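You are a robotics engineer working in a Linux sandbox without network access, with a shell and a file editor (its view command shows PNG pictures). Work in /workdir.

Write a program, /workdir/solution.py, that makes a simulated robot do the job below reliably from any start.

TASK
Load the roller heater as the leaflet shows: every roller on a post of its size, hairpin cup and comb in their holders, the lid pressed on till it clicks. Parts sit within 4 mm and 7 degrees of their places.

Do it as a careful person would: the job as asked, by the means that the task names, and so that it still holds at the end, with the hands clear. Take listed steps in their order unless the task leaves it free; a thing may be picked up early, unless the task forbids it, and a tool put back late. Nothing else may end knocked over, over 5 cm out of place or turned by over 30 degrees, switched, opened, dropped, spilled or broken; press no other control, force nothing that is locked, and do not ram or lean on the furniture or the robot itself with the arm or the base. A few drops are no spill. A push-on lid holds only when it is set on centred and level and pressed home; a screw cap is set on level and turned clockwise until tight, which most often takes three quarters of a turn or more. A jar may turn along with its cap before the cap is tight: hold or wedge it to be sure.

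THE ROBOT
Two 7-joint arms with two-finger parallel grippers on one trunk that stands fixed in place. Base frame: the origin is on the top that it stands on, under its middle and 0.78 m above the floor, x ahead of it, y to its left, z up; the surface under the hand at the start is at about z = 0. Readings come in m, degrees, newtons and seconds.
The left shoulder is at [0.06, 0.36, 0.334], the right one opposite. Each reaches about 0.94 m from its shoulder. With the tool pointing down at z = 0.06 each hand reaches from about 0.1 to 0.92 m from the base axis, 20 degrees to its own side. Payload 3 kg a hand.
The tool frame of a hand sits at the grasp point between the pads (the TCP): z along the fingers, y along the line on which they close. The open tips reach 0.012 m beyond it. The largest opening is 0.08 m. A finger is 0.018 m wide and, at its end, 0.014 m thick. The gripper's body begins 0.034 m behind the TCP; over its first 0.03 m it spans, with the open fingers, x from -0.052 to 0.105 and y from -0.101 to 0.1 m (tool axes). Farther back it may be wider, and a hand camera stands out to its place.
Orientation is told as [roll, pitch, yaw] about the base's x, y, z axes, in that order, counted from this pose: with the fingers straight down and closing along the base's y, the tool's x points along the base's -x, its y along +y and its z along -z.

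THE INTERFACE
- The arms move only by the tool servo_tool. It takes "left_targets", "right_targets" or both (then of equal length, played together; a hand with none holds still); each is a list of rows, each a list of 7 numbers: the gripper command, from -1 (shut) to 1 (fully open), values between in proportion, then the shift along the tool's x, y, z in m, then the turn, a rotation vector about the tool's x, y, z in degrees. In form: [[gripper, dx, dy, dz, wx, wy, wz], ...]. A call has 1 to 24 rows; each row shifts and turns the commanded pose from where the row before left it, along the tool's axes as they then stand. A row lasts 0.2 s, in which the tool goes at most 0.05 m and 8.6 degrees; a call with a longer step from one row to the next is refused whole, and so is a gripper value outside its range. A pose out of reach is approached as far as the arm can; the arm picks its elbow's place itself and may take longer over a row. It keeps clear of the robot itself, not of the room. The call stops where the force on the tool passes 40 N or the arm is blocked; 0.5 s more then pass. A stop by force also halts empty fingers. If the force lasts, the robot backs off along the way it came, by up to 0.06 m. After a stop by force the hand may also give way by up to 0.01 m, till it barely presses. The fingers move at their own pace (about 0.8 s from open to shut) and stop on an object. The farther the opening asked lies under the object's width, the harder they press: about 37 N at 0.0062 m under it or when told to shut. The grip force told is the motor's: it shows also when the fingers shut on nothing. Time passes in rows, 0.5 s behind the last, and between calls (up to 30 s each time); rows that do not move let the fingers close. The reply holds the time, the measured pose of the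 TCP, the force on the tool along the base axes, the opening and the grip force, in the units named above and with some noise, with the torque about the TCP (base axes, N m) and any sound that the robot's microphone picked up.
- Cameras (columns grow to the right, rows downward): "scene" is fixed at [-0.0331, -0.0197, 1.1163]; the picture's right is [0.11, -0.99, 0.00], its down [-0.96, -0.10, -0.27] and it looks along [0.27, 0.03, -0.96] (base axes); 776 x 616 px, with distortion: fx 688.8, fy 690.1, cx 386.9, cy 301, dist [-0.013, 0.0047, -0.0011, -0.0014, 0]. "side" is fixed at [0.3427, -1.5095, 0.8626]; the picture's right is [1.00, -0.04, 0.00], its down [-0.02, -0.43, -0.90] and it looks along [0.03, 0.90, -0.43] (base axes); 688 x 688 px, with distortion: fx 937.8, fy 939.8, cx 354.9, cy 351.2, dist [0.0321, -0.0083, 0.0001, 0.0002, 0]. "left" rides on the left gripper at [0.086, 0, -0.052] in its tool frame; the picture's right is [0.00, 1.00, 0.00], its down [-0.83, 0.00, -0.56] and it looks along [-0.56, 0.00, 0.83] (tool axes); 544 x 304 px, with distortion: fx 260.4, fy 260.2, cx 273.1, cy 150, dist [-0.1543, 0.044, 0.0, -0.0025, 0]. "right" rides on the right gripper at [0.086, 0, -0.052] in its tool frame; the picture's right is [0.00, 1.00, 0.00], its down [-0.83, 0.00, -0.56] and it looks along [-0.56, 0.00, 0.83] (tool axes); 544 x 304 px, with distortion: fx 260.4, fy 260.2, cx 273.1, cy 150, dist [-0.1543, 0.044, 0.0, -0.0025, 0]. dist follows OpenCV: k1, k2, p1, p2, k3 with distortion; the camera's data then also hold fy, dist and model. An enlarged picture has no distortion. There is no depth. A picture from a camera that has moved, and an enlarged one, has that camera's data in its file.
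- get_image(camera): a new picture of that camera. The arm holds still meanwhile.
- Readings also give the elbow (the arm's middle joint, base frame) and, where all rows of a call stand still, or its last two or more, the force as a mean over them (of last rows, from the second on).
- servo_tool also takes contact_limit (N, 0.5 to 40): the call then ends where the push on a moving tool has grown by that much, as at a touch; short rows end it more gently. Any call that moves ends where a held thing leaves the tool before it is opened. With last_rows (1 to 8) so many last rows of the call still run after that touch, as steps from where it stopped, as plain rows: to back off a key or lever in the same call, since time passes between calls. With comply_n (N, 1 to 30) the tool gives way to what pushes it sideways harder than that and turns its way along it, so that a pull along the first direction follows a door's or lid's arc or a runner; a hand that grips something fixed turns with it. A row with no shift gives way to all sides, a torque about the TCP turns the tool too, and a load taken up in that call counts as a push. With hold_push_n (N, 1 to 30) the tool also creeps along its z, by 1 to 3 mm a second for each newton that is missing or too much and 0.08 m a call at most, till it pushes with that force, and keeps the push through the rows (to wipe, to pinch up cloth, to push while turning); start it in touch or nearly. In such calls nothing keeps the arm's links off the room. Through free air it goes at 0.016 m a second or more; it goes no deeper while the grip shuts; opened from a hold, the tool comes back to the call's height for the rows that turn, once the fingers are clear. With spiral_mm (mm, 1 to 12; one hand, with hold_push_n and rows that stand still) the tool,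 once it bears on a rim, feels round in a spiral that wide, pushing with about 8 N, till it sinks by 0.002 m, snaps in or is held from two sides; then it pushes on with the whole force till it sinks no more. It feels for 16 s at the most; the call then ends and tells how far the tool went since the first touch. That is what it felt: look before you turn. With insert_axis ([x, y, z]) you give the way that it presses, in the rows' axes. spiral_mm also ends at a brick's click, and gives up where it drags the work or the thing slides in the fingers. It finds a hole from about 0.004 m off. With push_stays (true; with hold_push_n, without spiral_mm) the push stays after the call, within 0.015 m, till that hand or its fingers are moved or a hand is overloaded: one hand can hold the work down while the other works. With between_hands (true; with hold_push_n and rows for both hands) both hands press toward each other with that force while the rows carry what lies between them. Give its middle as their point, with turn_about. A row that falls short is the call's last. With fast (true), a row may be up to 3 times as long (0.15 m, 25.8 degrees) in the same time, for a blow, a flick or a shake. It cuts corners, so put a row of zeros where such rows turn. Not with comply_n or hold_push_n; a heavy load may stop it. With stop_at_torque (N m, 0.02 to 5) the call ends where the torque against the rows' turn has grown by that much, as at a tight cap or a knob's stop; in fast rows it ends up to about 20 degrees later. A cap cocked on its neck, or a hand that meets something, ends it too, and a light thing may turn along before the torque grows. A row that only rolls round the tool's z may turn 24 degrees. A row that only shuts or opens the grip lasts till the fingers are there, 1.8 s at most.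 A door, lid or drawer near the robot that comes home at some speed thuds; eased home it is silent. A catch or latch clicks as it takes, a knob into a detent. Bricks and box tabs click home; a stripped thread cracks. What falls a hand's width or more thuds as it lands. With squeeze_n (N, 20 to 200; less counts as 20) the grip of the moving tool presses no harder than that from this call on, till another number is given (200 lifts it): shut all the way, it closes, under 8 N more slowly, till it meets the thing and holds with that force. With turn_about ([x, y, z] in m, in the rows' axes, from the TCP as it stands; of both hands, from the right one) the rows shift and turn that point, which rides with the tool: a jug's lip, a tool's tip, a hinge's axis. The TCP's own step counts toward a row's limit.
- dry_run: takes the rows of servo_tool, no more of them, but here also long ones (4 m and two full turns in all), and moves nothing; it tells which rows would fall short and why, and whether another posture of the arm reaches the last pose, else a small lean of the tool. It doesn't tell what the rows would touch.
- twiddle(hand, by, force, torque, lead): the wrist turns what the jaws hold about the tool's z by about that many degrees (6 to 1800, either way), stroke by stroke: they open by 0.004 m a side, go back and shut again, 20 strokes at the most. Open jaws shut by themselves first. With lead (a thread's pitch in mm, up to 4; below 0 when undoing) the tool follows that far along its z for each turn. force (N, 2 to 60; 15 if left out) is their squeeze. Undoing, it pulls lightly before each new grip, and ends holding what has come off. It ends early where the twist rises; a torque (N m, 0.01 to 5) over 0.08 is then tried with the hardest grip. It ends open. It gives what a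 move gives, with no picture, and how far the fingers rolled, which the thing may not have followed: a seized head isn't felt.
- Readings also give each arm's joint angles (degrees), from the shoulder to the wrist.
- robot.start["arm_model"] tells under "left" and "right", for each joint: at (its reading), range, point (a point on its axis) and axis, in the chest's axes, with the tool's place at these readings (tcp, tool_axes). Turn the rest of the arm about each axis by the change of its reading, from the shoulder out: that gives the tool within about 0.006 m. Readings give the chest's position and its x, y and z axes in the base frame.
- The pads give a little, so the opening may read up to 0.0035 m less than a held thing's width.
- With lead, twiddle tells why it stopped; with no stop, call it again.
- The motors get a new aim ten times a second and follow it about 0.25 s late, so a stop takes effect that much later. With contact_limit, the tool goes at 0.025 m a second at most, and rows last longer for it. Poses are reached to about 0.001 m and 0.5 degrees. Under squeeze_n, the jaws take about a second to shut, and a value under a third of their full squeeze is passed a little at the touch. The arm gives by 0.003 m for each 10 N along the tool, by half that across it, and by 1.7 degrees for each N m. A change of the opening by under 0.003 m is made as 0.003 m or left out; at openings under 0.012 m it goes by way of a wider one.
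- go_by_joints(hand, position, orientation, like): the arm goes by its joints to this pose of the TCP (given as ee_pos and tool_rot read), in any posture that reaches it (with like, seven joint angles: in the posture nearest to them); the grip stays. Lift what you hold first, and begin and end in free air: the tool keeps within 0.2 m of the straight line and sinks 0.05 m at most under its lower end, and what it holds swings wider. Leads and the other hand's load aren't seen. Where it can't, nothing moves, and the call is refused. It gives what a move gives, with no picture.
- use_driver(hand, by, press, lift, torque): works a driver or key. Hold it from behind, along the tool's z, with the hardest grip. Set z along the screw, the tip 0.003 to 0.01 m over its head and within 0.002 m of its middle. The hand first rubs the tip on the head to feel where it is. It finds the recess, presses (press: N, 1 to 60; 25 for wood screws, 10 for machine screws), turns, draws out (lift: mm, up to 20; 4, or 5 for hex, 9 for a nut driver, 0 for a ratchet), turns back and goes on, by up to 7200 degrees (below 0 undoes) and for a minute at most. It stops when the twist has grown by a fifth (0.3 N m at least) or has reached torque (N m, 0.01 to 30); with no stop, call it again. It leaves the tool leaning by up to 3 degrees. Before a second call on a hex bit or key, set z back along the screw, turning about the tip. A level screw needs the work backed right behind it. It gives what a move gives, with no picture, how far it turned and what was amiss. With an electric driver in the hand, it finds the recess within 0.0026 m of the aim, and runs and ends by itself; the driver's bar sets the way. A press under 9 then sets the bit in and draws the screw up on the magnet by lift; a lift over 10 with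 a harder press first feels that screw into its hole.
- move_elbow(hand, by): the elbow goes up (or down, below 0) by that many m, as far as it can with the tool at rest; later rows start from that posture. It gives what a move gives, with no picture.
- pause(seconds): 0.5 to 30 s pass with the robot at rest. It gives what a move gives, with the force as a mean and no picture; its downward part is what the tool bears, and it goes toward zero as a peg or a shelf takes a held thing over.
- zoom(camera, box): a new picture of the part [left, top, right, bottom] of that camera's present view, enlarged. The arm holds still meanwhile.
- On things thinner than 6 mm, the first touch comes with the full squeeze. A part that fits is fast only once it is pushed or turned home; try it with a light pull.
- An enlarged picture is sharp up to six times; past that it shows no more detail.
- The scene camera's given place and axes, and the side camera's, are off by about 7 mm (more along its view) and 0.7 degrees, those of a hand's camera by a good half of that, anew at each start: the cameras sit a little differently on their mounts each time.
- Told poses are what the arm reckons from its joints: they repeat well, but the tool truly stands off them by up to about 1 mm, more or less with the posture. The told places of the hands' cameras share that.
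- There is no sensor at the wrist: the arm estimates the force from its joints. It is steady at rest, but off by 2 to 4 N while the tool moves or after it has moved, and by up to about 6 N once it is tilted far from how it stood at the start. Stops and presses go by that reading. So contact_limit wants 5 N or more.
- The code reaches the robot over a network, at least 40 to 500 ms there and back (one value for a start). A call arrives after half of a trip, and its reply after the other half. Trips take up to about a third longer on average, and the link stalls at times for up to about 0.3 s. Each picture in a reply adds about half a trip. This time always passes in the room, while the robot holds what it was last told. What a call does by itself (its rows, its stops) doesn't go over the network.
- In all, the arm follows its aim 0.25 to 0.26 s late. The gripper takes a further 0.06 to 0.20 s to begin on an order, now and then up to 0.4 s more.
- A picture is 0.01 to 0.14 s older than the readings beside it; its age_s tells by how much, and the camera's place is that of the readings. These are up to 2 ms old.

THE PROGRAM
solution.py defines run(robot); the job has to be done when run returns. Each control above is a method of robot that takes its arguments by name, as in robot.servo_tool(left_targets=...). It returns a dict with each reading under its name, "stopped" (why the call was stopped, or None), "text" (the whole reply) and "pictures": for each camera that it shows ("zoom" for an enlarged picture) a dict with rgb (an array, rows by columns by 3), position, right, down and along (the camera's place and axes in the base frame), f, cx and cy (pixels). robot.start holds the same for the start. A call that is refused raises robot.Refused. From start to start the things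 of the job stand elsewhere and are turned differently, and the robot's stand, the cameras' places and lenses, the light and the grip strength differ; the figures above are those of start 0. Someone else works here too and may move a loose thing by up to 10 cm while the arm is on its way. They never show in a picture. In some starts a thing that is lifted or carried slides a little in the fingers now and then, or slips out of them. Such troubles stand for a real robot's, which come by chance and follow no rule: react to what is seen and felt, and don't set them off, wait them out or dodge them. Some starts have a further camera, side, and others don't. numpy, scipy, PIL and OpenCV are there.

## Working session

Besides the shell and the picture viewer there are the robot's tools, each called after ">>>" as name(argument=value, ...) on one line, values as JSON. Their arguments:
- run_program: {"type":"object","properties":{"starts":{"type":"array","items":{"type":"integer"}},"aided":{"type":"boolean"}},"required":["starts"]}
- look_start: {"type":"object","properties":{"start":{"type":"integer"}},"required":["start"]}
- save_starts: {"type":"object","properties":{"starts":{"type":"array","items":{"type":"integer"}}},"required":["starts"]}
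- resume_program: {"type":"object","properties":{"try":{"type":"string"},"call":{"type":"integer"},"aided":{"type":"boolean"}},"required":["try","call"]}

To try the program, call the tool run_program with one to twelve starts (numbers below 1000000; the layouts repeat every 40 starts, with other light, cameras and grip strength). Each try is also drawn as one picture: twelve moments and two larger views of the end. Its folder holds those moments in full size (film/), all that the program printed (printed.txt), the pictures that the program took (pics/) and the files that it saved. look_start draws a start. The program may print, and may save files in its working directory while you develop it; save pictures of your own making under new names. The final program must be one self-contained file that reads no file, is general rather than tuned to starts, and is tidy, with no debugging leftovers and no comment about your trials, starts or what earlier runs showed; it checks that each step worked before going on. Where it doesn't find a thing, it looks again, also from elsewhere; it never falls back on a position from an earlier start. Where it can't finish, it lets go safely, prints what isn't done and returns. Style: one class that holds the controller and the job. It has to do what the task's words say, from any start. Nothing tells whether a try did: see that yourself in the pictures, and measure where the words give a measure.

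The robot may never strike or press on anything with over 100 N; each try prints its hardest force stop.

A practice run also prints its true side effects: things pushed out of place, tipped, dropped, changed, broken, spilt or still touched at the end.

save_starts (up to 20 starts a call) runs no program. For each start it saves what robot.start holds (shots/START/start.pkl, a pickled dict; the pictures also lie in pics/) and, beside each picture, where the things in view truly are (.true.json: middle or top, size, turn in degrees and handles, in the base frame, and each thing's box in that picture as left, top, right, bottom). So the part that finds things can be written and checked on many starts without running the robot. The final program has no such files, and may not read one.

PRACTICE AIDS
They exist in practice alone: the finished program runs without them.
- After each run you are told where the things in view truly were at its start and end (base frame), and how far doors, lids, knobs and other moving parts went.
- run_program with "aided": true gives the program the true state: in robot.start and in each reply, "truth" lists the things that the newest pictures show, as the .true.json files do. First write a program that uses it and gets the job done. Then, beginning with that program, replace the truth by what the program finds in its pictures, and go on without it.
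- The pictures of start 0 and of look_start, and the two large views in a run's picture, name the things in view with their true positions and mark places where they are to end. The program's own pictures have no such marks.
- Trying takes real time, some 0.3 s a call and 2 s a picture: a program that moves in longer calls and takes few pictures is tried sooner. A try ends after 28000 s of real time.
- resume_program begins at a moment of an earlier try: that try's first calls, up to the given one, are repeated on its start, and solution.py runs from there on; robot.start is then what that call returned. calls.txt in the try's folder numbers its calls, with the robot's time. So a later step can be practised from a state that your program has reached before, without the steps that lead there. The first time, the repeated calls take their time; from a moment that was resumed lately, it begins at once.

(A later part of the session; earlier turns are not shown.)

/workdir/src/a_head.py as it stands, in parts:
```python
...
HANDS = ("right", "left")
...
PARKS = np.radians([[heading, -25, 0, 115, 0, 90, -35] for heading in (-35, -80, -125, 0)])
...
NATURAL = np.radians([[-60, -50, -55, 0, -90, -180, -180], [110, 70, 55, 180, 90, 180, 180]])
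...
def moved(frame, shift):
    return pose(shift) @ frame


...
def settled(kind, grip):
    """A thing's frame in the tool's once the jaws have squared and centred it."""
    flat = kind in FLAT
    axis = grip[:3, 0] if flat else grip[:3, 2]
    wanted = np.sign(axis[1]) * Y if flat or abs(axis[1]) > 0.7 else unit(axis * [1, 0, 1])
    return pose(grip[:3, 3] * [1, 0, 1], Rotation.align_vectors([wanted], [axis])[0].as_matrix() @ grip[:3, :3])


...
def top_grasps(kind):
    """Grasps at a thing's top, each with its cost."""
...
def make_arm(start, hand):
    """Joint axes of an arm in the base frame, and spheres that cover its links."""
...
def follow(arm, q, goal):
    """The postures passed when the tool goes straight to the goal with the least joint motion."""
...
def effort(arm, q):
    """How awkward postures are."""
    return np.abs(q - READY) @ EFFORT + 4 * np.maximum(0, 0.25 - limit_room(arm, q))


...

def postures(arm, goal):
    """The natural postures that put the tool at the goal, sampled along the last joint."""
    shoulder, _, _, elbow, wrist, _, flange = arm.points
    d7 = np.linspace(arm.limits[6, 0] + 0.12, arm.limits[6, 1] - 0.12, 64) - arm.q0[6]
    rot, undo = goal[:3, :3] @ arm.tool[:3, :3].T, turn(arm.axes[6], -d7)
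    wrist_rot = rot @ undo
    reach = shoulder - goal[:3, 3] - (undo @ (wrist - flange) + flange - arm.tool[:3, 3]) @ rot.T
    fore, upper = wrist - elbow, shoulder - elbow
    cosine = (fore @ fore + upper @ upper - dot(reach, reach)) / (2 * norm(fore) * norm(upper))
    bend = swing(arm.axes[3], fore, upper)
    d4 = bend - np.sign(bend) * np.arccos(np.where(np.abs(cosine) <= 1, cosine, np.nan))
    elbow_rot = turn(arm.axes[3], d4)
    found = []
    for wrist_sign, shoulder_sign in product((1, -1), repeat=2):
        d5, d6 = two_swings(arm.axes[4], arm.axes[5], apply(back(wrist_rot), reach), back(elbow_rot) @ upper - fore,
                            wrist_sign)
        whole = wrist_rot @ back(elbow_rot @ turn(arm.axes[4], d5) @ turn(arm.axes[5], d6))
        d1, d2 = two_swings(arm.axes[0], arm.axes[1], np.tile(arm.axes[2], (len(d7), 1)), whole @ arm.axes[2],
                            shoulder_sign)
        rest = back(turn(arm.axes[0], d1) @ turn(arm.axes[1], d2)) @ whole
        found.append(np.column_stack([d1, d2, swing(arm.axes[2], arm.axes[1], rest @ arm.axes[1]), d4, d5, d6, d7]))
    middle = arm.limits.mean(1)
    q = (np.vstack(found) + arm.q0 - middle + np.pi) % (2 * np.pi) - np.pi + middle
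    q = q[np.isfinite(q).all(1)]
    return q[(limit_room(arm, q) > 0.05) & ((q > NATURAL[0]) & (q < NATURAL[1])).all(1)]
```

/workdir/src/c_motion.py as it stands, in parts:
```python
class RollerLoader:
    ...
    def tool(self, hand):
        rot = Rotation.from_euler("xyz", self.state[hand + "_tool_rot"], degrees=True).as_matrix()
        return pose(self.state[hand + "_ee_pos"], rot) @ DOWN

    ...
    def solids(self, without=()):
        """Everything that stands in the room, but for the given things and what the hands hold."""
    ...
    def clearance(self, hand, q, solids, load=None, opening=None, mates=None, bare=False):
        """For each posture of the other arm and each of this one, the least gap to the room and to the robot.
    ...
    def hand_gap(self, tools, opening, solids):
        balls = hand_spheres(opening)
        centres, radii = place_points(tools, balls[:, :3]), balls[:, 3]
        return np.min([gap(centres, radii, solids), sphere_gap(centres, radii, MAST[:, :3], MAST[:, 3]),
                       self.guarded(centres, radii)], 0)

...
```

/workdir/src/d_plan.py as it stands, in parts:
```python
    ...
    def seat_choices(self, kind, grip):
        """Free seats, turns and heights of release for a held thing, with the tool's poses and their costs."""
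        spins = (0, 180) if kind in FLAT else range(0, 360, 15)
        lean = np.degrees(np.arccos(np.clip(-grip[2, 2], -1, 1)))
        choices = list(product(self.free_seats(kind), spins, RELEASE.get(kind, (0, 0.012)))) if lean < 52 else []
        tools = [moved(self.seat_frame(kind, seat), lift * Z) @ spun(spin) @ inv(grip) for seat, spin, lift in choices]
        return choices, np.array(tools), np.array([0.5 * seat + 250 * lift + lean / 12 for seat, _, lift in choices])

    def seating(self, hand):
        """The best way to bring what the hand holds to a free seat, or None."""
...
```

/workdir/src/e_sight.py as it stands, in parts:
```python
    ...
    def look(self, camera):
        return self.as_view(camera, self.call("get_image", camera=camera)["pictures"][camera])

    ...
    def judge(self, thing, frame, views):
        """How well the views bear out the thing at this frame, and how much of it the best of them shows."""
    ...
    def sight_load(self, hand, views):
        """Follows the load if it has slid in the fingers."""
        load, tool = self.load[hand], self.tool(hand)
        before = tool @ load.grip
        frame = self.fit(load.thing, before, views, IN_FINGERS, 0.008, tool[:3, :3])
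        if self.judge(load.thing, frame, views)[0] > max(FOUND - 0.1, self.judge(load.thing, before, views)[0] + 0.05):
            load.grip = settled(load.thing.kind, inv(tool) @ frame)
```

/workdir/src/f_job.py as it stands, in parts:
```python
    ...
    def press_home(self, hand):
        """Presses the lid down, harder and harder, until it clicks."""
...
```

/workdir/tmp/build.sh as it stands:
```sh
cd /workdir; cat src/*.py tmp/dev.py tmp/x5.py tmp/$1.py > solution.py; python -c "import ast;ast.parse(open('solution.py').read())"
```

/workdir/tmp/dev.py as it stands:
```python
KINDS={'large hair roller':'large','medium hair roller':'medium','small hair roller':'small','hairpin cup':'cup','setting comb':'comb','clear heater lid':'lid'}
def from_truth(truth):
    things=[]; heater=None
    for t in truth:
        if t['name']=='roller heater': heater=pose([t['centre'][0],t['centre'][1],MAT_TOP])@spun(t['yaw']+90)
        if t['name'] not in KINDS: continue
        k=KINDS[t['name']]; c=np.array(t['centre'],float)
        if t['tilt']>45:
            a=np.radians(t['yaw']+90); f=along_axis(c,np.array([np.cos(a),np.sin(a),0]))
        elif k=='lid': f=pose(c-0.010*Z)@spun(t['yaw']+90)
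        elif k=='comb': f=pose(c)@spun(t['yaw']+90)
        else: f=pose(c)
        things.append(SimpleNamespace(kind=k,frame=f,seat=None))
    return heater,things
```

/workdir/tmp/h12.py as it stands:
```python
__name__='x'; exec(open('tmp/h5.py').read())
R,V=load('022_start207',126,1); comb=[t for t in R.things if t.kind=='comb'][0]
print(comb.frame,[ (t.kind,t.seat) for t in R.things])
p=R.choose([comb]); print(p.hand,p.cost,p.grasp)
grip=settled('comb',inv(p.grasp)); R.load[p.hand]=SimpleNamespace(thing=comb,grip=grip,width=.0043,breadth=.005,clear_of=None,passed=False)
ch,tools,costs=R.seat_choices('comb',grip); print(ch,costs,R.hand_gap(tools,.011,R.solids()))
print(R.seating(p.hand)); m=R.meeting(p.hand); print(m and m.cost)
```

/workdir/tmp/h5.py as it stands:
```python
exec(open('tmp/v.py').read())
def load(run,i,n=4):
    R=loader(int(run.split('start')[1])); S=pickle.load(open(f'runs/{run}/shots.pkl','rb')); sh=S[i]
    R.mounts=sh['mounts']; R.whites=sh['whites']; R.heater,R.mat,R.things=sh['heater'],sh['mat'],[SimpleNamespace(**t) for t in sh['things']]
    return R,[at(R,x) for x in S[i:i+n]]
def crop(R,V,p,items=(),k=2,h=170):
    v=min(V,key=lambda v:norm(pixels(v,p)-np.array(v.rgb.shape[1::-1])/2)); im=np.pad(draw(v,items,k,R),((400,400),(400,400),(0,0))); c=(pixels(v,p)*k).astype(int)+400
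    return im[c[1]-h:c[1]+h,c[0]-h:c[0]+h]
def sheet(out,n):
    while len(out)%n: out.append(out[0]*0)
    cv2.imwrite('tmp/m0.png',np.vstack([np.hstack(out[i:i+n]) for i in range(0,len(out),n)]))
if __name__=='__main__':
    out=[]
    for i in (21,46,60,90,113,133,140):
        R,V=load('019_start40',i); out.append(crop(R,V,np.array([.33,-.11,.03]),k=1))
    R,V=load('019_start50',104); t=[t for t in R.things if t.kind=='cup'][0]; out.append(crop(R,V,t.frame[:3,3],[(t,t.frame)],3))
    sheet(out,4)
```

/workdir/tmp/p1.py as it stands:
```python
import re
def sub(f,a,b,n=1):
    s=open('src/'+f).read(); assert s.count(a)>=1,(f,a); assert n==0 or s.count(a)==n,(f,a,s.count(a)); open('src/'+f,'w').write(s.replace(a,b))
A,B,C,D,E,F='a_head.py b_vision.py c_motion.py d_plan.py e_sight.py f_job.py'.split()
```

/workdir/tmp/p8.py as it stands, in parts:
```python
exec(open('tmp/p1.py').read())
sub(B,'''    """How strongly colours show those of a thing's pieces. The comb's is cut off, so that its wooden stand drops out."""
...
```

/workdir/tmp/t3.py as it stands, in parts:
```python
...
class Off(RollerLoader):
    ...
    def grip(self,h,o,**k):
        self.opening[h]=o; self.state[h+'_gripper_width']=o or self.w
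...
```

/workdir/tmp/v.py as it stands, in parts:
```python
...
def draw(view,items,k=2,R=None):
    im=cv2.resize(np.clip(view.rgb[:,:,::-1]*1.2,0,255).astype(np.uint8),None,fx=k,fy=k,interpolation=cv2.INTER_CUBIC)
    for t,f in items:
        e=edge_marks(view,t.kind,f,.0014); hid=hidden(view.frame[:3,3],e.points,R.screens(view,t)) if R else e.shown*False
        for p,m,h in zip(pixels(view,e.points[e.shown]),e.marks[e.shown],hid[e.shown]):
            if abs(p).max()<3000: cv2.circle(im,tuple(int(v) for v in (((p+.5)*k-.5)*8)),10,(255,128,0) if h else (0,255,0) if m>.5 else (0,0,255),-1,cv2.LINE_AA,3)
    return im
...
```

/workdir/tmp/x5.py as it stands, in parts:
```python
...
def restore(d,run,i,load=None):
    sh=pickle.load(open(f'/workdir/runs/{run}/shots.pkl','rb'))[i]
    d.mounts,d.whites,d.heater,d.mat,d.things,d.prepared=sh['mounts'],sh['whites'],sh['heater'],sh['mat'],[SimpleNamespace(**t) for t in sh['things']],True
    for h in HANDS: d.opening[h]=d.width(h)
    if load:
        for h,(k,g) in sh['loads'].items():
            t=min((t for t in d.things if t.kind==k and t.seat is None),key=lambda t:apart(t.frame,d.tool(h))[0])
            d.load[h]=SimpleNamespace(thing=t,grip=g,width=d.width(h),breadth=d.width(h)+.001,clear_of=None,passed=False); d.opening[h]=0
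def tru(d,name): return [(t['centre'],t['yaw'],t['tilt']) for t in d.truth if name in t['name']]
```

View /workdir/tmp/m0.png

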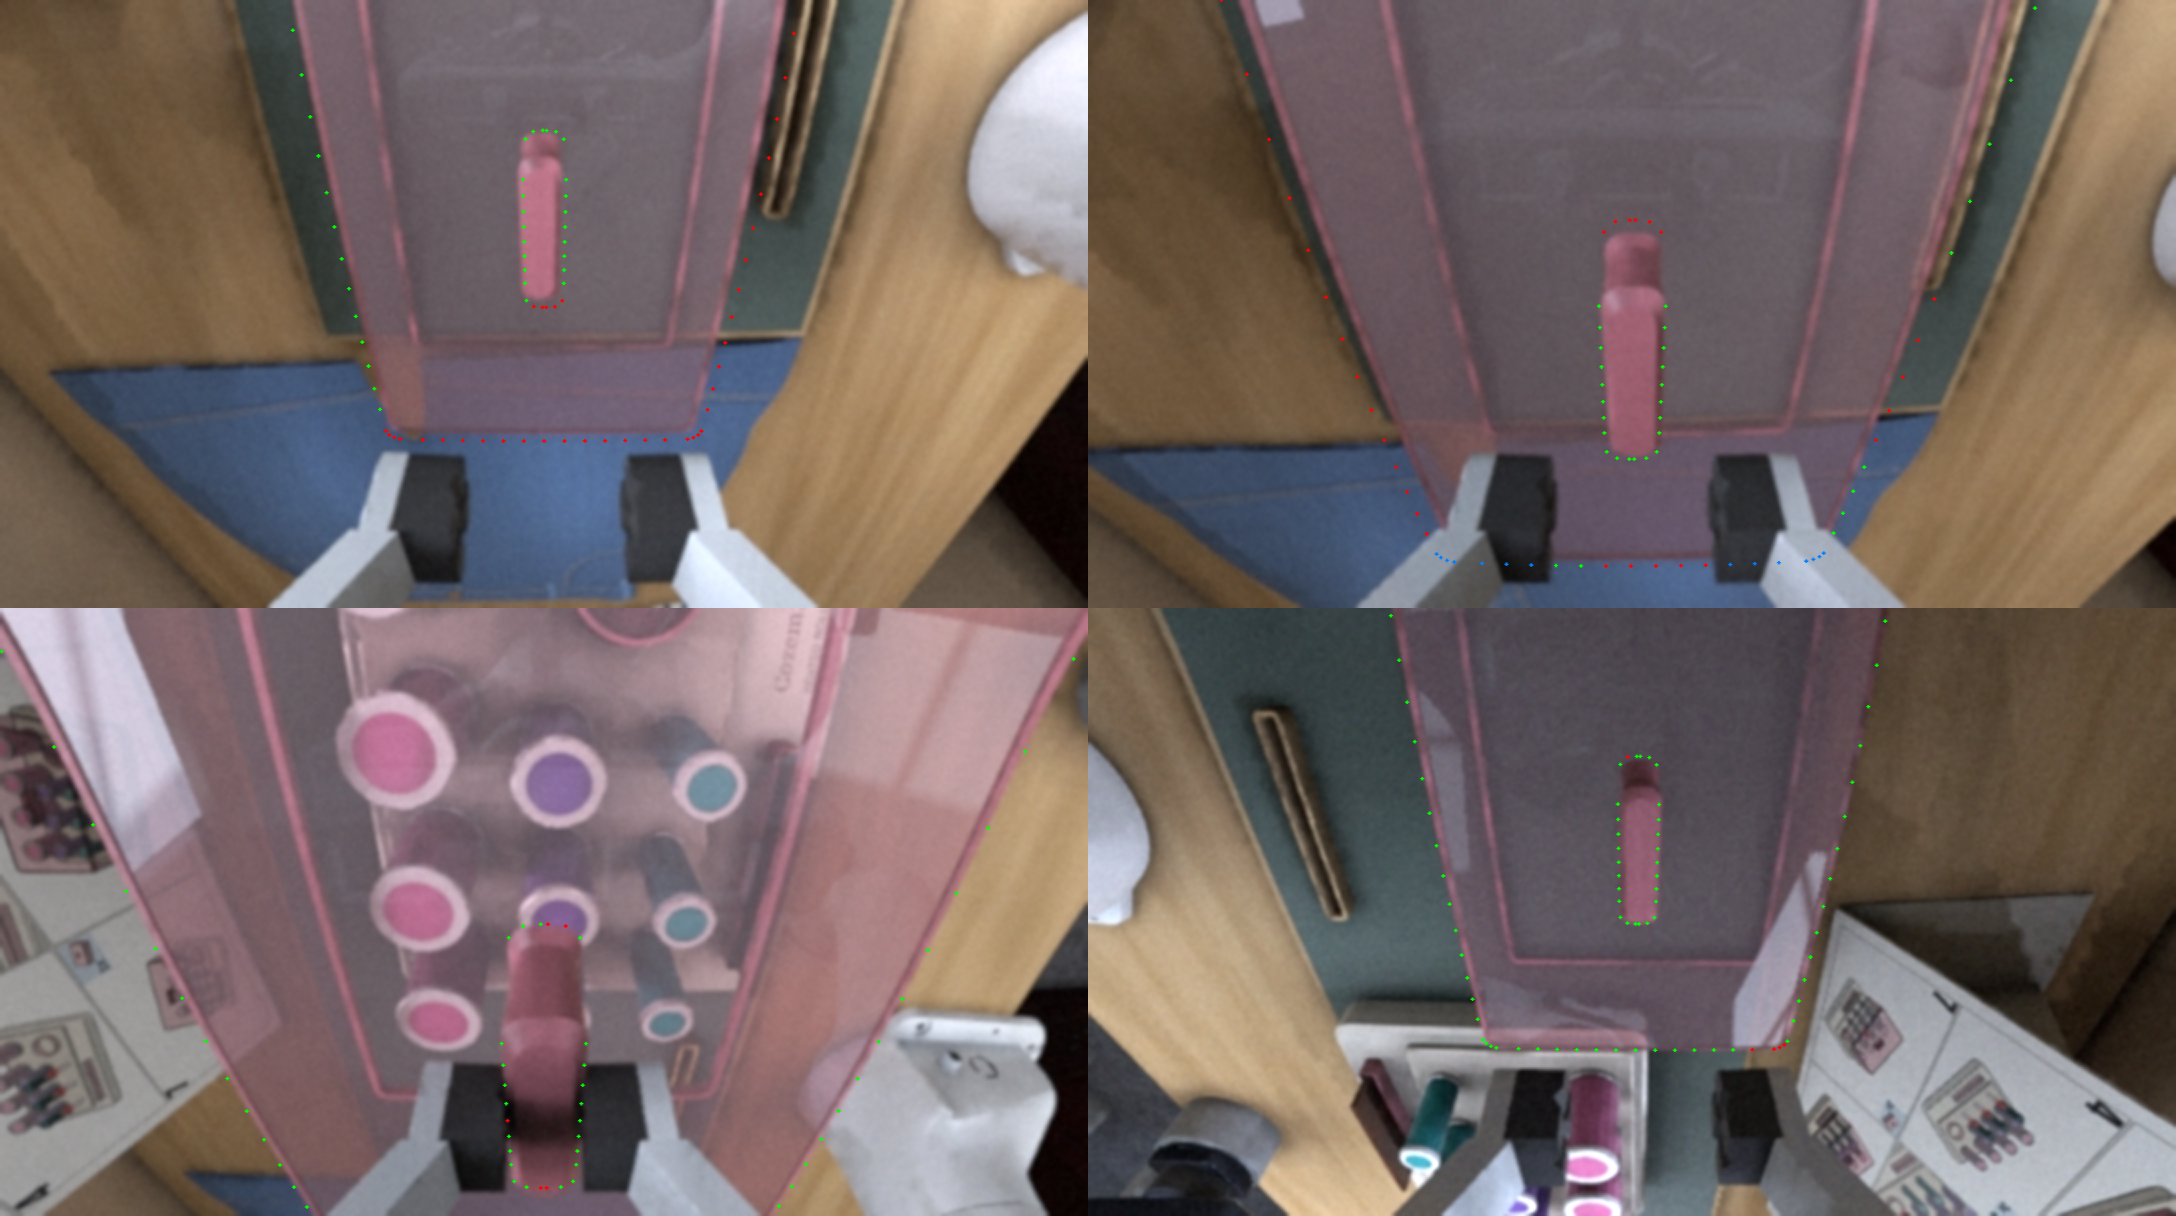

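```bash
cd /workdir && for r in runs/022_* runs/019_*; do echo $r; grep -A12 "seat lid" $r/log.txt | grep -E "LOAD|contact_limit|hold_push" | head -5 | sed -E 's/rot=.*F=/F=/; s/T=.*stop=/stop=/' | cut -c1-170 | tail -n +1; done 2>/dev/null | head -120
```

```text
runs/022_start202
  LOAD lid slid [-0.  0. -1.] 0.2 err  [0.85 0.49]
  #380 servo l {'contact_limit': 7} t=553.9 p=[0.3667, 0.0895, 0.2243] F=[-0.1, 1.7, -0.8] stop=None []
  #381 servo l {'contact_limit': 7} t=558.2 p=[0.3668, 0.089, 0.1452] F=[-0.5, 0.6, 2.5] stop=stopped in row 18 (left hand): the force on the tool changed by as much as w
  #382 servo l {'hold_push_n': 12} t=560.2 p=[0.3671, 0.0885, 0.145] F=[-2.4, 1.8, 10.5] stop=None []
  #383 servo l {'hold_push_n': 18} t=562.2 p=[0.3671, 0.0887, 0.1449] F=[-2.5, 0.8, 15.3] stop=None []
runs/022_start205
  LOAD lid slid [-0.3  0.  -1.2] 0.0 err  [0.89 0.51]
  #418 servo l {'contact_limit': 7} t=664.1 p=[0.367, 0.1404, 0.2248] F=[-0.4, 0.4, -1.9] stop=None []
  #419 servo l {'contact_limit': 7} t=668.5 p=[0.3671, 0.1401, 0.1456] F=[0.1, -0.5, -1.2] stop=stopped in row 18 (left hand): the force on the tool changed by as much as
  #420 servo l {'hold_push_n': 12} t=670.6 p=[0.3675, 0.14, 0.1454] F=[-2.3, 1.9, 10.4] stop=None []
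  #421 servo l {'hold_push_n': 18} t=672.8 p=[0.3676, 0.1397, 0.1451] F=[-1.2, 2.7, 16.1] stop=None []
runs/022_start206
  LOAD lid slid [ 0.8 -0.  -0.9] 0.0 err  [0.86 0.34]
  #386 servo l {'contact_limit': 7} t=537.8 p=[0.3672, 0.0388, 0.2252] F=[-0.1, 0.1, -1.0] stop=None []
  #387 servo l {'contact_limit': 7} t=542.1 p=[0.3669, 0.0392, 0.1453] F=[-0.2, 0.0, -1.0] stop=stopped in row 18 (left hand): the force on the tool changed by as much as
  #388 servo l {'hold_push_n': 12} t=544.1 p=[0.3674, 0.0385, 0.145] F=[-2.7, 1.1, 11.1] stop=None []
  #389 servo l {'hold_push_n': 18} t=546.0 p=[0.3675, 0.0384, 0.145] F=[-4.0, 2.5, 16.2] stop=None []
runs/022_start207
runs/022_start208
runs/022_start212
  LOAD lid slid [-0.1  0.  -1.3] 0.2 err  [0.89 0.51]
  #461 servo l {'contact_limit': 7} t=673.0 p=[0.3671, 0.0896, 0.2246] F=[0.9, 0.0, -2.8] stop=None []
  #462 servo l {'contact_limit': 7} t=677.5 p=[0.3672, 0.0892, 0.1453] F=[-0.7, -2.1, -0.5] stop=stopped in row 18 (left hand): the force on the tool changed by as much a
  #463 servo l {'hold_push_n': 12} t=679.5 p=[0.3677, 0.0887, 0.1444] F=[-2.3, -2.2, 10.0] stop=None []
  #464 servo l {'hold_push_n': 18} t=681.5 p=[0.3671, 0.0883, 0.1434] F=[-4.6, -2.6, 17.1] stop=None ['heard: snap']
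runs/022_start213
  LOAD lid slid [ 1.4  0.  -0.8] 0.1 err  [0.88 0.41]
  #442 servo l {'contact_limit': 7} t=631.0 p=[0.3629, 0.0971, 0.2234] F=[-0.1, 1.1, -0.7] stop=None []
  #443 servo l {'contact_limit': 7} t=635.2 p=[0.3625, 0.0965, 0.145] F=[-0.5, 0.1, -0.6] stop=stopped in row 18 (left hand): the force on the tool changed by as much as 
  #444 servo l {'hold_push_n': 12} t=637.2 p=[0.3629, 0.0963, 0.1448] F=[-3.6, 2.6, 9.8] stop=None []
  #445 servo l {'hold_push_n': 18} t=639.1 p=[0.3632, 0.0962, 0.1446] F=[-4.7, 3.8, 15.2] stop=None []
runs/022_start214
  LOAD lid slid [-3.9  0.   7.9] 0.2 err  [0.9  0.53]
  #841 servo r {'contact_limit': 7} t=1081.2 p=[0.3437, 0.0438, 0.2338] F=[-0.9, 0.3, -3.3] stop=None []
  #842 servo r {'contact_limit': 7} t=1085.3 p=[0.3438, 0.0446, 0.1578] F=[-1.3, -1.4, 1.2] stop=stopped in row 18 (right hand): the force on the tool changed by as much 
  #844 servo r {'contact_limit': 7} t=1087.7 p=[0.3435, 0.0472, 0.234] F=[-1.5, -1.0, -2.5] stop=None []
  #845 servo r {'contact_limit': 7} t=1091.7 p=[0.3434, 0.0465, 0.1596] F=[-1.0, -1.4, -2.2] stop=stopped in row 17 (right hand): the force on the tool changed by as much
runs/022_start215
  LOAD lid slid [0. 0. 0.] 0.0 err  [0.9  0.49]
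  #467 servo l {'contact_limit': 7} t=660.9 p=[0.3696, -0.0011, 0.2252] F=[0.3, 0.2, -0.8] stop=None []
  #468 servo l {'contact_limit': 7} t=665.3 p=[0.3703, -0.0015, 0.1445] F=[0.3, -0.7, 0.7] stop=stopped in row 18 (left hand): the force on the tool changed by as much as
  #469 servo l {'hold_push_n': 12} t=667.2 p=[0.3707, -0.0018, 0.1443] F=[-0.4, -0.6, 10.2] stop=None []
  #470 servo l {'hold_push_n': 18} t=669.2 p=[0.3704, -0.0025, 0.1443] F=[-0.7, 2.6, 17.2] stop=None []
runs/022_start216
  LOAD lid slid [ 0.9  0.  -0.4] 0.0 err  [0.8  0.45]
  #450 servo l {'contact_limit': 7} t=657.3 p=[0.3673, 0.0898, 0.2244] F=[-0.3, 0.6, -3.0] stop=None []
  #451 servo l {'contact_limit': 7} t=661.7 p=[0.367, 0.0887, 0.1436] F=[-0.4, 0.6, -8.0] stop=stopped in row 18 (left hand): the force on the tool changed by as much as 
runs/022_start217
  LOAD lid slid [ 0.3  0.  -0.9] 0.0 err  [0.92 0.52]
  #400 servo l {'contact_limit': 7} t=599.1 p=[0.3666, 0.0892, 0.225] F=[-1.3, 1.0, -1.3] stop=None []
  #401 servo l {'contact_limit': 7} t=603.6 p=[0.3673, 0.0892, 0.1454] F=[-0.8, -0.1, -0.9] stop=stopped in row 18 (left hand): the force on the tool changed by as much a
  #402 servo l {'hold_push_n': 12} t=605.7 p=[0.3677, 0.0882, 0.1447] F=[-3.7, 2.2, 11.4] stop=None []
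  #403 servo l {'hold_push_n': 18} t=607.8 p=[0.3679, 0.0884, 0.1446] F=[-5.6, 2.0, 16.2] stop=None []
runs/022_start218
  LOAD lid slid [ 1.   0.  -0.5] 0.2 err  [0.83 0.49]
  #389 servo l {'contact_limit': 7} t=664.5 p=[0.3674, 0.089, 0.2253] F=[1.3, -0.2, -3.2] stop=None []
  #390 servo l {'contact_limit': 7} t=669.1 p=[0.3674, 0.0892, 0.1452] F=[-0.7, -0.9, -1.0] stop=stopped in row 18 (left hand): the force on the tool changed by as much a
  #391 servo l {'hold_push_n': 12} t=671.3 p=[0.3676, 0.0888, 0.145] F=[-4.0, 1.8, 10.5] stop=None []
  #392 servo l {'hold_push_n': 18} t=673.5 p=[0.3675, 0.0885, 0.145] F=[-5.1, 3.3, 15.8] stop=None []
runs/019_start124
  LOAD lid slid [ 0.4 -0.   4.7] 0.4 err  [0.85 0.48]
  #395 servo r {'contact_limit': 7} t=653.5 p=[0.306, 0.0479, 0.231] F=[-0.1, -1.1, -3.2] stop=None []
  #396 servo r {'contact_limit': 7} t=658.0 p=[0.3058, 0.0487, 0.151] F=[0.9, 0.4, -3.3] stop=stopped in row 18 (right hand): the force on the tool changed by as much as 
  #397 servo r {'hold_push_n': 12} t=660.1 p=[0.306, 0.0494, 0.1509] F=[-2.9, -4.7, 10.1] stop=None []
  #398 servo r {'hold_push_n': 18} t=662.2 p=[0.3056, 0.0488, 0.1501] F=[-4.1, -7.9, 17.7] stop=None ['heard: snap']
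runs/019_start40
  LOAD lid slid [-1.   0.   3.8] 0.0 err  [0.87 0.53]
  #460 servo l {'contact_limit': 7} t=804.9 p=[0.3644, 0.1034, 0.2299] F=[-0.7, 2.0, -2.5] stop=None []
  #461 servo l {'contact_limit': 7} t=809.5 p=[0.3646, 0.1037, 0.1505] F=[-0.6, 1.5, -1.7] stop=stopped in row 18 (left hand): the force on the tool changed by as much as
  #462 servo l {'hold_push_n': 12} t=811.7 p=[0.3653, 0.1027, 0.1477] F=[-3.3, 0.7, 9.9] stop=None []
  #463 servo l {'hold_push_n': 18} t=813.9 p=[0.3655, 0.1023, 0.1475] F=[-4.6, 2.6, 17.4] stop=None []
runs/019_start43
  LOAD lid slid [ 0.7  0.  -0.5] 0.2 err  [0.89 0.5 ]
  #456 servo l {'contact_limit': 7} t=787.6 p=[0.3641, 0.0947, 0.2251] F=[0.9, 0.4, -2.6] stop=None []
  #457 servo l {'contact_limit': 7} t=792.2 p=[0.3638, 0.0948, 0.1445] F=[-0.3, 1.6, -0.2] stop=stopped in row 18 (left hand): the force on the tool changed by as much as
  #458 servo l {'hold_push_n': 12} t=794.4 p=[0.3642, 0.0948, 0.1444] F=[-2.1, 1.4, 9.8] stop=None []
  #459 servo l {'hold_push_n': 18} t=796.6 p=[0.3647, 0.0942, 0.1443] F=[-5.1, 3.6, 15.7] stop=None []
runs/019_start49
  LOAD lid slid [0.3 0.  1.9] 0.4 err  [0.94 0.51]
  #421 servo l {'contact_limit': 7} t=634.5 p=[0.3675, 0.039, 0.2272] F=[-0.8, 2.1, -2.0] stop=None []
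  #422 servo l {'contact_limit': 7} t=638.9 p=[0.3669, 0.0398, 0.1474] F=[-2.0, -2.1, 0.7] stop=stopped in row 18 (left hand): the force on the tool changed by as much as
  #423 servo l {'hold_push_n': 12} t=641.0 p=[0.3673, 0.0392, 0.1471] F=[-4.2, 1.0, 11.2] stop=None []
  #424 servo l {'hold_push_n': 18} t=643.0 p=[0.3675, 0.0389, 0.147] F=[-5.3, 1.9, 16.1] stop=None []
runs/019_start50
  LOAD lid slid [ 0.2  0.  -1. ] 0.3 err  [0.88 0.49]
  #489 servo l {'contact_limit': 7} t=851.3 p=[0.3669, 0.0903, 0.2259] F=[-0.2, -1.5, -1.1] stop=None []
  #490 servo l {'contact_limit': 7} t=856.0 p=[0.3667, 0.0895, 0.1453] F=[1.4, -2.2, -1.4] stop=stopped in row 18 (left hand): the force on the tool changed by as much as
  #491 servo l {'hold_push_n': 12} t=858.1 p=[0.3674, 0.0893, 0.1448] F=[-0.7, -0.1, 10.6] stop=None []
  #492 servo l {'hold_push_n': 18} t=860.4 p=[0.3676, 0.0889, 0.1447] F=[-1.9, 0.6, 15.8] stop=None []
runs/019_start51
  LOAD lid slid [0. 0. 0.] 0.0 err  [0.89 0.48]
  #458 servo l {'contact_limit': 7} t=657.3 p=[0.3673, 0.1401, 0.2254] F=[-1.0, 0.3, -1.9] stop=None []
  #459 servo l {'contact_limit': 7} t=661.6 p=[0.3675, 0.1391, 0.1442] F=[0.5, -0.5, 0.6] stop=stopped in row 18 (left hand): the force on the tool changed by as much as 
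  #460 servo l {'hold_push_n': 12} t=663.6 p=[0.3677, 0.1393, 0.1441] F=[-2.3, -2.0, 10.2] stop=None []
  #461 servo l {'hold_push_n': 18} t=665.5 p=[0.3679, 0.1391, 0.144] F=[-3.6, -0.9, 16.1] stop=None []
runs/019_start65
  LOAD lid slid [0. 0. 0.] 0.0 err  [0.86 0.49]
  #370 servo l {'contact_limit': 7} t=532.3 p=[0.3673, 0.0894, 0.2262] F=[-0.9, -0.5, -1.7] stop=None []
  #371 servo l {'contact_limit': 7} t=536.7 p=[0.3677, 0.089, 0.1457] F=[0.2, -1.5, 1.3] stop=stopped in row 18 (left hand): the force on the tool changed by as much as w
  #372 servo l {'hold_push_n': 12} t=538.7 p=[0.3679, 0.0888, 0.1456] F=[-2.1, 0.8, 10.2] stop=None []
  #373 servo l {'hold_push_n': 18} t=540.7 p=[0.3678, 0.0886, 0.1455] F=[-1.7, 2.7, 16.2] stop=None []
runs/019_start74
  LOAD lid slid [-0.3  0.   5.6] 0.5 err  [0.83 0.49]
  #537 servo l {'contact_limit': 7} t=910.5 p=[0.3705, 0.0944, 0.2311] F=[1.7, 0.8, -1.3] stop=None []
  #538 servo l {'contact_limit': 7} t=915.0 p=[0.3707, 0.0937, 0.152] F=[2.2, -0.2, -1.4] stop=stopped in row 18 (left hand): the force on the tool changed by as much as 
  #539 servo l {'hold_push_n': 12} t=917.2 p=[0.3707, 0.093, 0.1509] F=[-2.9, -2.2, 10.4] stop=None []
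  #540 servo l {'hold_push_n': 18} t=919.4 p=[0.3701, 0.0927, 0.1498] F=[-4.2, -2.9, 14.5] stop=None ['heard: snap']
```

```bash
cd /workdir && sed -n 836,850p runs/022_start214/calls.txt | cut -c1-160; cat > tmp/m_e3.py <<'EOF'
def MAIN(d):
    st0=pickle.load(open('/workdir/shots/14/start.pkl','rb')); d.arms={h:make_arm(st0,h) for h in HANDS}
    restore(d,'022_start214',270,True)
    d.look('right'); print('The',d.tool('right')[:3,3],tru(d,'lid'),tru(d,'roller heater'))
    d.look('scene'); print('The',d.tool('right')[:3,3],tru(d,'lid'),tru(d,'roller heater'))
    try: d.press_home('right')
    except Setback as e: print('Setback',e)
    d.look('scene'); print('The',d.clicked,d.tool('right')[:3,3],tru(d,'lid'),tru(d,'roller heater'))
EOF
sh tmp/build.sh m_e3
```

```text
836 1074.2 s servo_tool
837 1075.9 s servo_tool
838 1079.1 s go_by_joints
839 1079.3 s get_image
840 1080.2 s servo_tool
841 1081.2 s servo_tool
842 1085.3 s servo_tool
843 1086.8 s servo_tool
844 1087.7 s servo_tool
845 1091.7 s servo_tool
846 1093.1 s servo_tool
847 1094.0 s servo_tool
848 1098.3 s servo_tool
849 1099.8 s servo_tool
850 1100.6 s servo_tool
```

>>> resume_program(try="022_start214", call=842, aided=true)

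```text
start 214: the program ran to its end; ended at 1094 s after 6 calls; force stops 1, the hardest at 48 N; side effects: hr lid is still touched; picture: runs/023_start214/film.png
truly, at the start (base frame, m): roller heater middle [0.322, 0.05, 0.052], turned -93.0 degrees; large hair roller middle [0.219, -0.284, 0.04], turned -93.0 degrees; large hair roller middle [0.298, -0.144, 0.04], turned -93.0 degrees; large hair roller middle [0.366, -0.22, 0.04], turned -93.0 degrees; large hair roller middle [0.442, -0.152, 0.04], turned -93.0 degrees; medium hair roller middle [0.203, -0.377, 0.04], turned 151.0 degrees; medium hair roller middle [0.28, -0.375, 0.04], turned 91.0 degrees; medium hair roller middle [0.438, -0.224, 0.04], turned -93.0 degrees; small hair roller middle [0.223, -0.212, 0.04], turned -93.0 degrees; small hair roller middle [0.294, -0.216, 0.04], turned -93.0 degrees; small hair roller middle [0.37, -0.148, 0.04], turned -93.0 degrees; hairpin cup middle [0.362, -0.292, 0.032], turned -93.0 degrees; setting comb middle [0.252, 0.334, 0.029], turned -93.0 degrees; clear heater lid middle [0.398, 0.348, 0.062], turned -93.0 degrees; leaflet middle [0.66, 0.04, 0.133], turned -90.0 degrees; iron heat dial middle [0.495, -0.485, 0.085], turned to 0.0 degrees (shut 0.0, open 270.0)
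truly, at the end (base frame, m): roller heater middle [0.322, 0.05, 0.052], turned -93.0 degrees; large hair roller middle [0.39, -0.047, 0.081], turned -51.0 degrees; large hair roller middle [0.399, 0.139, 0.081], turned -51.0 degrees; large hair roller middle [0.396, 0.077, 0.081], turned -81.0 degrees; large hair roller middle [0.393, 0.014, 0.081], turned -96.0 degrees; medium hair roller middle [0.339, 0.028, 0.081], turned 118.0 degrees; medium hair roller middle [0.341, 0.085, 0.081], turned 163.0 degrees; medium hair roller middle [0.345, 0.141, 0.081], turned -52.0 degrees; small hair roller middle [0.287, 0.031, 0.081], turned -6.0 degrees; small hair roller middle [0.291, 0.088, 0.081], turned -21.0 degrees; small hair roller middle [0.223, 0.245, 0.021], turned 111.0 degrees; hairpin cup middle [0.31, -0.035, 0.073], turned -127.0 degrees; setting comb middle [0.239, 0.1, 0.063], turned -93.0 degrees; clear heater lid middle [0.344, 0.049, 0.096], turned -93.0 degrees; green felt board middle [0.352, 0.048, 0.011], turned -93.0 degrees; leaflet middle [0.66, 0.04, 0.133], turned -90.0 degrees
truly, parts that move: iron heat dial turns from 0 (shut) to 270 (open) degrees: 0 at the start, 0 to 0 on the way, 0 at the end; case lid turns from 0 (shut) to 102 (open) degrees: 102 at the start, 102 to 102 on the way, 102 at the end
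The [0.3439 0.0444 0.1583] [([0.344, 0.049, 0.097], -93.0, 0)] [([0.322, 0.05, 0.052], -93.0, 0)]
The [0.3439 0.0444 0.1583] [([0.344, 0.049, 0.097], -93.0, 0)] [([0.322, 0.05, 0.052], -93.0, 0)]
The True [0.3437 0.0447 0.1559] [([0.344, 0.049, 0.096], -93.0, 0)] [([0.322, 0.05, 0.052], -93.0, 0)]
```

```bash
cd /workdir && cat > tmp/h14.py <<'EOF'
__name__='x'; exec(open('tmp/h5.py').read())
R,V=load('022_start214',262,1); lid=[t for t in R.things if t.kind=='lid'][0]
for h in HANDS:
  for g,_ in top_grasps('lid')[:1]:
    R.load={x:None for x in HANDS}
    R.load[h]=SimpleNamespace(thing=lid,grip=settled('lid',inv(g)),width=.0137,breadth=.014,clear_of=None,passed=False)
    ch,tools,costs=R.seat_choices('lid',R.load[h].grip); print(h,ch,costs,R.hand_gap(tools,.02,R.solids()))
    p=R.seating(h); print(p and (p.cost,p.spin,np.degrees(p.low)))
    for T in tools:
        q=postures(R.arms[h],T); print(' postures',len(q))
        if len(q):
            q=q[np.argsort(effort(R.arms[h],q))[:30]]
            print(' eff',effort(R.arms[h],q)[::4]); print(' clear',R.clearance(h,q,R.solids(),None,.04,PARKS,True).max(0)[::4]*1000); print(np.degrees(q[0]), np.degrees(R.arms[h].limits).T)
            print([follow(R.arms[h],x,moved(T,.085*Z)) is not None for x in q[::3]])
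EOF
python tmp/h14.py
```

```text
right [(0, 0, 0), (0, 180, 0)] [0. 0.] [0.02 0.02]
(np.float64(0.586424129718745), 0, array([ 59.15,   9.97,  -3.84, 137.97,   1.26,  32.09, -32.53]))
 postures 7
 eff [0.59 1.21]
 clear [112.55 112.55]
[ 59.15   9.97  -3.84 137.97   1.26  32.09 -32.53] [[-164.  -99. -164.    6. -164.  -33. -209.]
 [ 164.   99.  164.  174.  164.  179.  119.]]
[True, True, True]
 postures 0
left [(0, 0, 0), (0, 180, 0)] [0. 0.] [0.02 0.02]
None
 postures 0
 postures 0
```

```bash
cd /workdir && cat > tmp/p20.py <<'EOF'
exec(open('tmp/p1.py').read())
sub(A,'''def postures(arm, goal):
    """The natural postures that put the tool at the goal, sampled along the last joint."""
    shoulder, _, _, elbow, wrist, _, flange = arm.points
    d7 = np.linspace(arm.limits[6, 0] + 0.12, arm.limits[6, 1] - 0.12, 64) - arm.q0[6]
''','''def solutions(arm, goal, last):
    """All postures that put the tool at the goal with the last joint at one of these angles."""
    shoulder, _, _, elbow, wrist, _, flange = arm.points
    d7 = last - arm.q0[6]
''')
sub(A,'''    q = q[np.isfinite(q).all(1)]
    return q[(limit_room''','''    return q[np.isfinite(q).all(1)]


def postures(arm, goal):
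    """Natural postures that put the tool at the goal."""
    q = solutions(arm, goal, np.linspace(arm.limits[6, 0] + 0.12, arm.limits[6, 1] - 0.12, 64))
    # With the upper arm nearly upright they lie close together, and a finer sampling is needed.
    slant = np.abs(q[:, 1]) + (np.abs(q[:, 4]) > NATURAL[1, 4])
    if slant.min(initial=1) < 0.1:
        q = np.vstack([q, solutions(arm, goal, q[slant.argmin(), 6] + np.linspace(-0.06, 0.06, 40))])
    return q[(limit_room''')
EOF
python tmp/p20.py; python tmp/h14.py; python tmp/h12.py
```

```text
right [(0, 0, 0), (0, 180, 0)] [0. 0.] [0.02 0.02]
(np.float64(0.586424129718745), 0, array([ 59.15,   9.97,  -3.84, 137.97,   1.26,  32.09, -32.53]))
 postures 7
 eff [0.59 1.21]
 clear [112.55 112.55]
[ 59.15   9.97  -3.84 137.97   1.26  32.09 -32.53] [[-164.  -99. -164.    6. -164.  -33. -209.]
 [ 164.   99.  164.  174.  164.  179.  119.]]
[True, True, True]
 postures 0
left [(0, 0, 0), (0, 180, 0)] [0. 0.] [0.02 0.02]
(np.float64(0.6031395536239956), 180, array([ 34.27,  -0.28,  13.38, 152.4 ,   0.15,  27.87, -45.64]))
 postures 0
 postures 6
 eff [0.6  1.05]
 clear [112.65 112.66]
[ 34.27  -0.28  13.38 152.4    0.15  27.87 -45.64] [[-164.  -99. -164.    6. -164.  -33. -209.]
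 [ 164.   99.  164.  174.  164.  179.  119.]]
[True, True]
[[-1.    0.02 -0.    0.27]
 [-0.02 -1.    0.01 -0.2 ]
 [-0.    0.01  1.    0.03]
 [ 0.    0.    0.    1.  ]] [('large', 0), ('large', 1), ('large', 2), ('large', 3), ('medium', 1), ('medium', 0), ('medium', 2), ('small', 0), ('small', 1), ('small', 2), ('cup', 0), ('comb', None), ('lid', None)]
left 2.9828122642279915 [[-0.   -1.    0.    0.  ]
 [-1.    0.    0.    0.  ]
 [ 0.    0.   -1.    0.02]
 [ 0.    0.    0.    1.  ]]
[(0, 0, 0), (0, 0, 0.003), (0, 0, 0.006), (0, 180, 0), (0, 180, 0.003), (0, 180, 0.006)] [0.   0.75 1.5  0.   0.75 1.5 ] [0.   0.01 0.01 0.   0.01 0.01]
None
None
```

```bash
cd /workdir && cat >> tmp/h12.py <<'EOF'
print(R.heater[:3,3], R.hand_gap(tools,.011,R.solids())*1000)
for h in HANDS:
  for T in tools[[0,3]]:
    q=postures(R.arms[h],T); qa=solutions(R.arms[h],T,np.linspace(*R.arms[h].limits[6],200)); print(h,T[:3,3],T[:3,0],' postures',len(q),len(qa))
    if len(qa): print(np.degrees(qa[np.argsort(effort(R.arms[h],qa))[:3]]))
    if len(q):
        q=q[np.argsort(effort(R.arms[h],q))[:30]]
        print(' eff',effort(R.arms[h],q)[::4]); print(' clear',R.clearance(h,q,R.solids(),None,.04,PARKS,True).max(0)[::4]*1000)
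        print([follow(R.arms[h],x,moved(T,.085*Z)) is not None for x in q[::3]])
EOF
python tmp/h12.py; grep -vE "^  #|SNAP" runs/022_start207/log.txt | tail -60 | cut -c1-150
```

```text
[[-1.    0.02 -0.    0.27]
 [-0.02 -1.    0.01 -0.2 ]
 [-0.    0.01  1.    0.03]
 [ 0.    0.    0.    1.  ]] [('large', 0), ('large', 1), ('large', 2), ('large', 3), ('medium', 1), ('medium', 0), ('medium', 2), ('small', 0), ('small', 1), ('small', 2), ('cup', 0), ('comb', None), ('lid', None)]
left 2.9828122642279915 [[-0.   -1.    0.    0.  ]
 [-1.    0.    0.    0.  ]
 [ 0.    0.   -1.    0.02]
 [ 0.    0.    0.    1.  ]]
[(0, 0, 0), (0, 0, 0.003), (0, 0, 0.006), (0, 180, 0), (0, 180, 0.003), (0, 180, 0.006)] [0.   0.75 1.5  0.   0.75 1.5 ] [0.   0.01 0.01 0.   0.01 0.01]
None
None
[0.35 0.09 0.01] [3.   6.   8.11 3.   6.   8.11]
right [0.26 0.13 0.08] [ 0. -1. -0.]  postures 12 400
[[ 66.12  22.95   1.74 130.38  -1.52  26.69 -21.1 ]
 [ 69.03  22.94  -0.94 130.39   0.81  26.68 -22.75]
 [ 63.21  23.01   4.43 130.36  -3.85  26.74 -19.45]]
 eff [0.63 1.05 1.48]
 clear [58.54 58.54 58.55]
[True, True, True, True]
right [0.26 0.13 0.08] [-0.  1.  0.]  postures 3 396
[[  53.97   23.62   12.98  130.17  -11.35   27.21 -194.17]
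 [  56.84   23.37   10.32  130.24   -9.01   27.01 -195.81]
 [  51.13   23.93   15.61  130.07  -13.7    27.45 -192.52]]
 eff [2.27]
 clear [58.54]
[True]
left [0.26 0.13 0.08] [ 0. -1. -0.]  postures 0 584
[[-22.72  -6.44  81.46 171.33  33.71  11.52 115.7 ]
 [-21.01  -5.88  79.07 171.55  31.32  11.15 117.35]
 [-24.18  -7.04  83.59 171.09  36.08  11.92 114.06]]
left [0.26 0.13 0.08] [-0.  1.  0.]  postures 0 588
[[ 51.19  -2.13  -2.94 172.98  -0.69   9.14 -40.88]
 [ 41.52  -2.14   7.5  172.98   1.76   9.14 -42.53]
 [ 32.17  -2.21  17.62 172.96   4.2    9.17 -44.18]]
  SIGHT comb moved [-0.6 -2.3  0. ] err  [1. 1.]
  SIGHT comb moved [-0.1 -0.2 -0. ] err  [0.98 1.  ]
SETDOWN
SURVEY shots 259 262 missing {} seated 11
TAKE comb [ 0.2708 -0.196   0.0253]  left 3.0 0.0288 
  SIGHT comb moved [-0.4 -2.4  0. ] err  [1. 1.]
  SIGHT comb moved [-0.1 -0.2 -0.1] err  [1. 1.]
SETDOWN
SURVEY shots 265 268 missing {} seated 11
TAKE comb [ 0.2704 -0.196   0.0254]  left 3.0 0.0289 
  SIGHT comb moved [-0.5 -2.7  0. ] err  [0.99 1.  ]
  SIGHT comb moved [ 0.  -0.1 -0. ] err  [1. 1.]
SETDOWN
SURVEY shots 271 274 missing {} seated 11
TAKE comb [ 0.2707 -0.196   0.0253]  left 3.0 0.0288 
  SIGHT comb moved [-1.2 -2.4  0. ] err  [0.96 1.  ]
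  SIGHT comb moved [ 0.5  0.4 -0.1] err  [0.93 1.  ]
SETDOWN
SURVEY shots 277 280 missing {} seated 11
TAKE comb [ 0.27   -0.1966  0.0252]  left 3.0 0.0286 
  SIGHT comb moved [-0.5 -2.4  0. ] err  [0.98 1.  ]
  SIGHT comb moved [-0.1 -0.3 -0.1] err  [1. 1.]
SETDOWN
SURVEY shots 283 286 missing {} seated 11
TAKE comb [ 0.2707 -0.1956  0.0252]  left 3.0 0.0287 
  SIGHT comb moved [-0.2 -2.6  0. ] err  [0.99 1.  ]
  SIGHT comb moved [-0.4 -0.3 -0. ] err  [1. 1.]
SETDOWN
SURVEY shots 289 292 missing {} seated 11
TAKE comb [ 0.2706 -0.196   0.0253]  left 3.0 0.0288 
  SIGHT comb moved [-0.5 -2.4  0. ] err  [1. 1.]
  SIGHT comb moved [-0.2 -0.3 -0.1] err  [0.99 1.  ]
Traceback (most recent call last):
  File "solution.py", line 1688, in run
    try: MAIN(d)
         ~~~~^^^
  File "solution.py", line 1702, in MAIN
    def MAIN(d): d.run()
                 ~~~~~^^
  File "solution.py", line 1595, in run
    if not self.step():
           ~~~~~~~~~^^
  File "solution.py", line 1576, in step
    self.take(self.choose(standing or loose))
    ~~~~~~~~~^^^^^^^^^^^^^^^^^^^^^^^^^^^^^^^^
  File "solution.py", line 1676, in take
    print('TAKE',p.thing.kind,p.thing.frame[:3,3],'lying' if abs(p.thing.frame[2,2])<.7 else '',p.hand,round(p.cost,1),round(p.gap,4),'aside' if p.cle
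                                                                                                                                                      
  File "solution.py", line 1444, in take
    self.move(hand, moved(goal, height * Z))
    ~~~~~~~~~^^^^^^^^^^^^^^^^^^^^^^^^^^^^^^^
  File "solution.py", line 687, in move
    stopped = self.servo(hand, goal, step, **options)
  File "solution.py", line 677, in servo
    stopped = self.call("servo_tool", **{hand + "_targets": rows[:24]}, **options)["stopped"]
              ~~~~~~~~~^^^^^^^^^^^^^^^^^^^^^^^^^^^^^^^^^^^^^^^^^^^^^^^^^^^^^^^^^^^
  File "solution.py", line 1629, in call
    if self.state['time_s']>1700 or self.n>1200: raise RuntimeError('watchdog')
                                                 ^^^^^^^^^^^^^^^^^^^^^^^^^^^^^^
RuntimeError: watchdog
```

```bash
cd /workdir && cat > tmp/h15.py <<'EOF'
__name__='x'; exec(open('tmp/h5.py').read())
out=[]
for run in sorted(glob.glob('runs/022_*')):
    run=run[5:]; S=pickle.load(open(f'runs/{run}/shots.pkl','rb'))
    I=[i for i,s in enumerate(S) if s['tag']=='seat comb' and s['loads']]
    if not I: continue
    i=I[0]; R,V=load(run,i,1); c=[t for t in R.things if t.kind=='comb'][0]; s=S[i]
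    h=list(s['loads'])[0]; g=s['loads'][h][1]; R.load[h]=SimpleNamespace(thing=c,grip=g)
    R.sight_load(h,V); f=s['tools'][h]@R.load[h].grip
    print(run,i,h,g[:3,3]*1000,R.load[h].grip[:3,3]*1000,g[:3,2],R.load[h].grip[:3,2],np.round(R.judge(c,f,V),2))
    im=draw(V[0],[(c,f)],3,R)[:760,640:1000].copy(); cv2.putText(im,run[9:],(5,25),0,.8,(0,255,255),2); out.append(im)
sheet(out,6)
EOF
python tmp/h15.py; for r in runs/022_*; do echo $r $(grep -c "CAUGHT comb" $r/log.txt); done
```

```text
022_start202 107 right [-0.22  0.   17.33] [-0.22  0.   17.33] [ 0.  0. -1.] [ 0.  0. -1.] [1.   0.62]
022_start205 114 right [-16.36   0.    20.91] [-16.36   0.    20.91] [-0.21  0.   -0.98] [-0.21  0.   -0.98] [1.   0.69]
022_start206 108 right [-18.08   0.    16.76] [-18.08   0.    16.76] [ 0. -0. -1.] [ 0. -0. -1.] [1.   0.38]
022_start207 107 right [-0.37  0.   17.14] [-0.37  0.   17.14] [ 0.  0. -1.] [ 0.  0. -1.] [0.89 0.62]
022_start212 138 right [ 0.26  0.   17.29] [ 0.26  0.   17.29] [ 0. -0. -1.] [ 0. -0. -1.] [0.9  0.69]
022_start213 110 right [ 0.22  0.   17.58] [ 0.22  0.   17.58] [-0.  0. -1.] [-0.  0. -1.] [1.   0.54]
022_start214 110 right [-52.15   0.    16.96] [-52.15   0.    16.96] [-0.  0. -1.] [-0.  0. -1.] [1.   0.23]
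022_start215 136 right [-0.3   0.   17.45] [-0.3   0.   17.45] [-0. -0. -1.] [-0. -0. -1.] [0.85 0.62]
022_start216 128 right [ 0.23  0.   16.59] [ 0.25 -0.   18.22] [ 0. -0. -1.] [ 0.02 -0.   -1.  ] [0.94 0.62]
022_start217 104 right [-0.14  0.   17.09] [-0.11 -0.   16.33] [-0.  0. -1.] [-0.02  0.   -1.  ] [0.94 0.62]
022_start218 107 right [-0.07  0.   17.05] [-0.07  0.   17.05] [-0. -0. -1.] [-0. -0. -1.] [1.   0.69]
runs/022_start202 0
runs/022_start205 0
runs/022_start206 0
runs/022_start207 15
runs/022_start208 0
runs/022_start212 0
runs/022_start213 12
runs/022_start214 0
runs/022_start215 0
runs/022_start216 2
runs/022_start217 12
runs/022_start218 2
```

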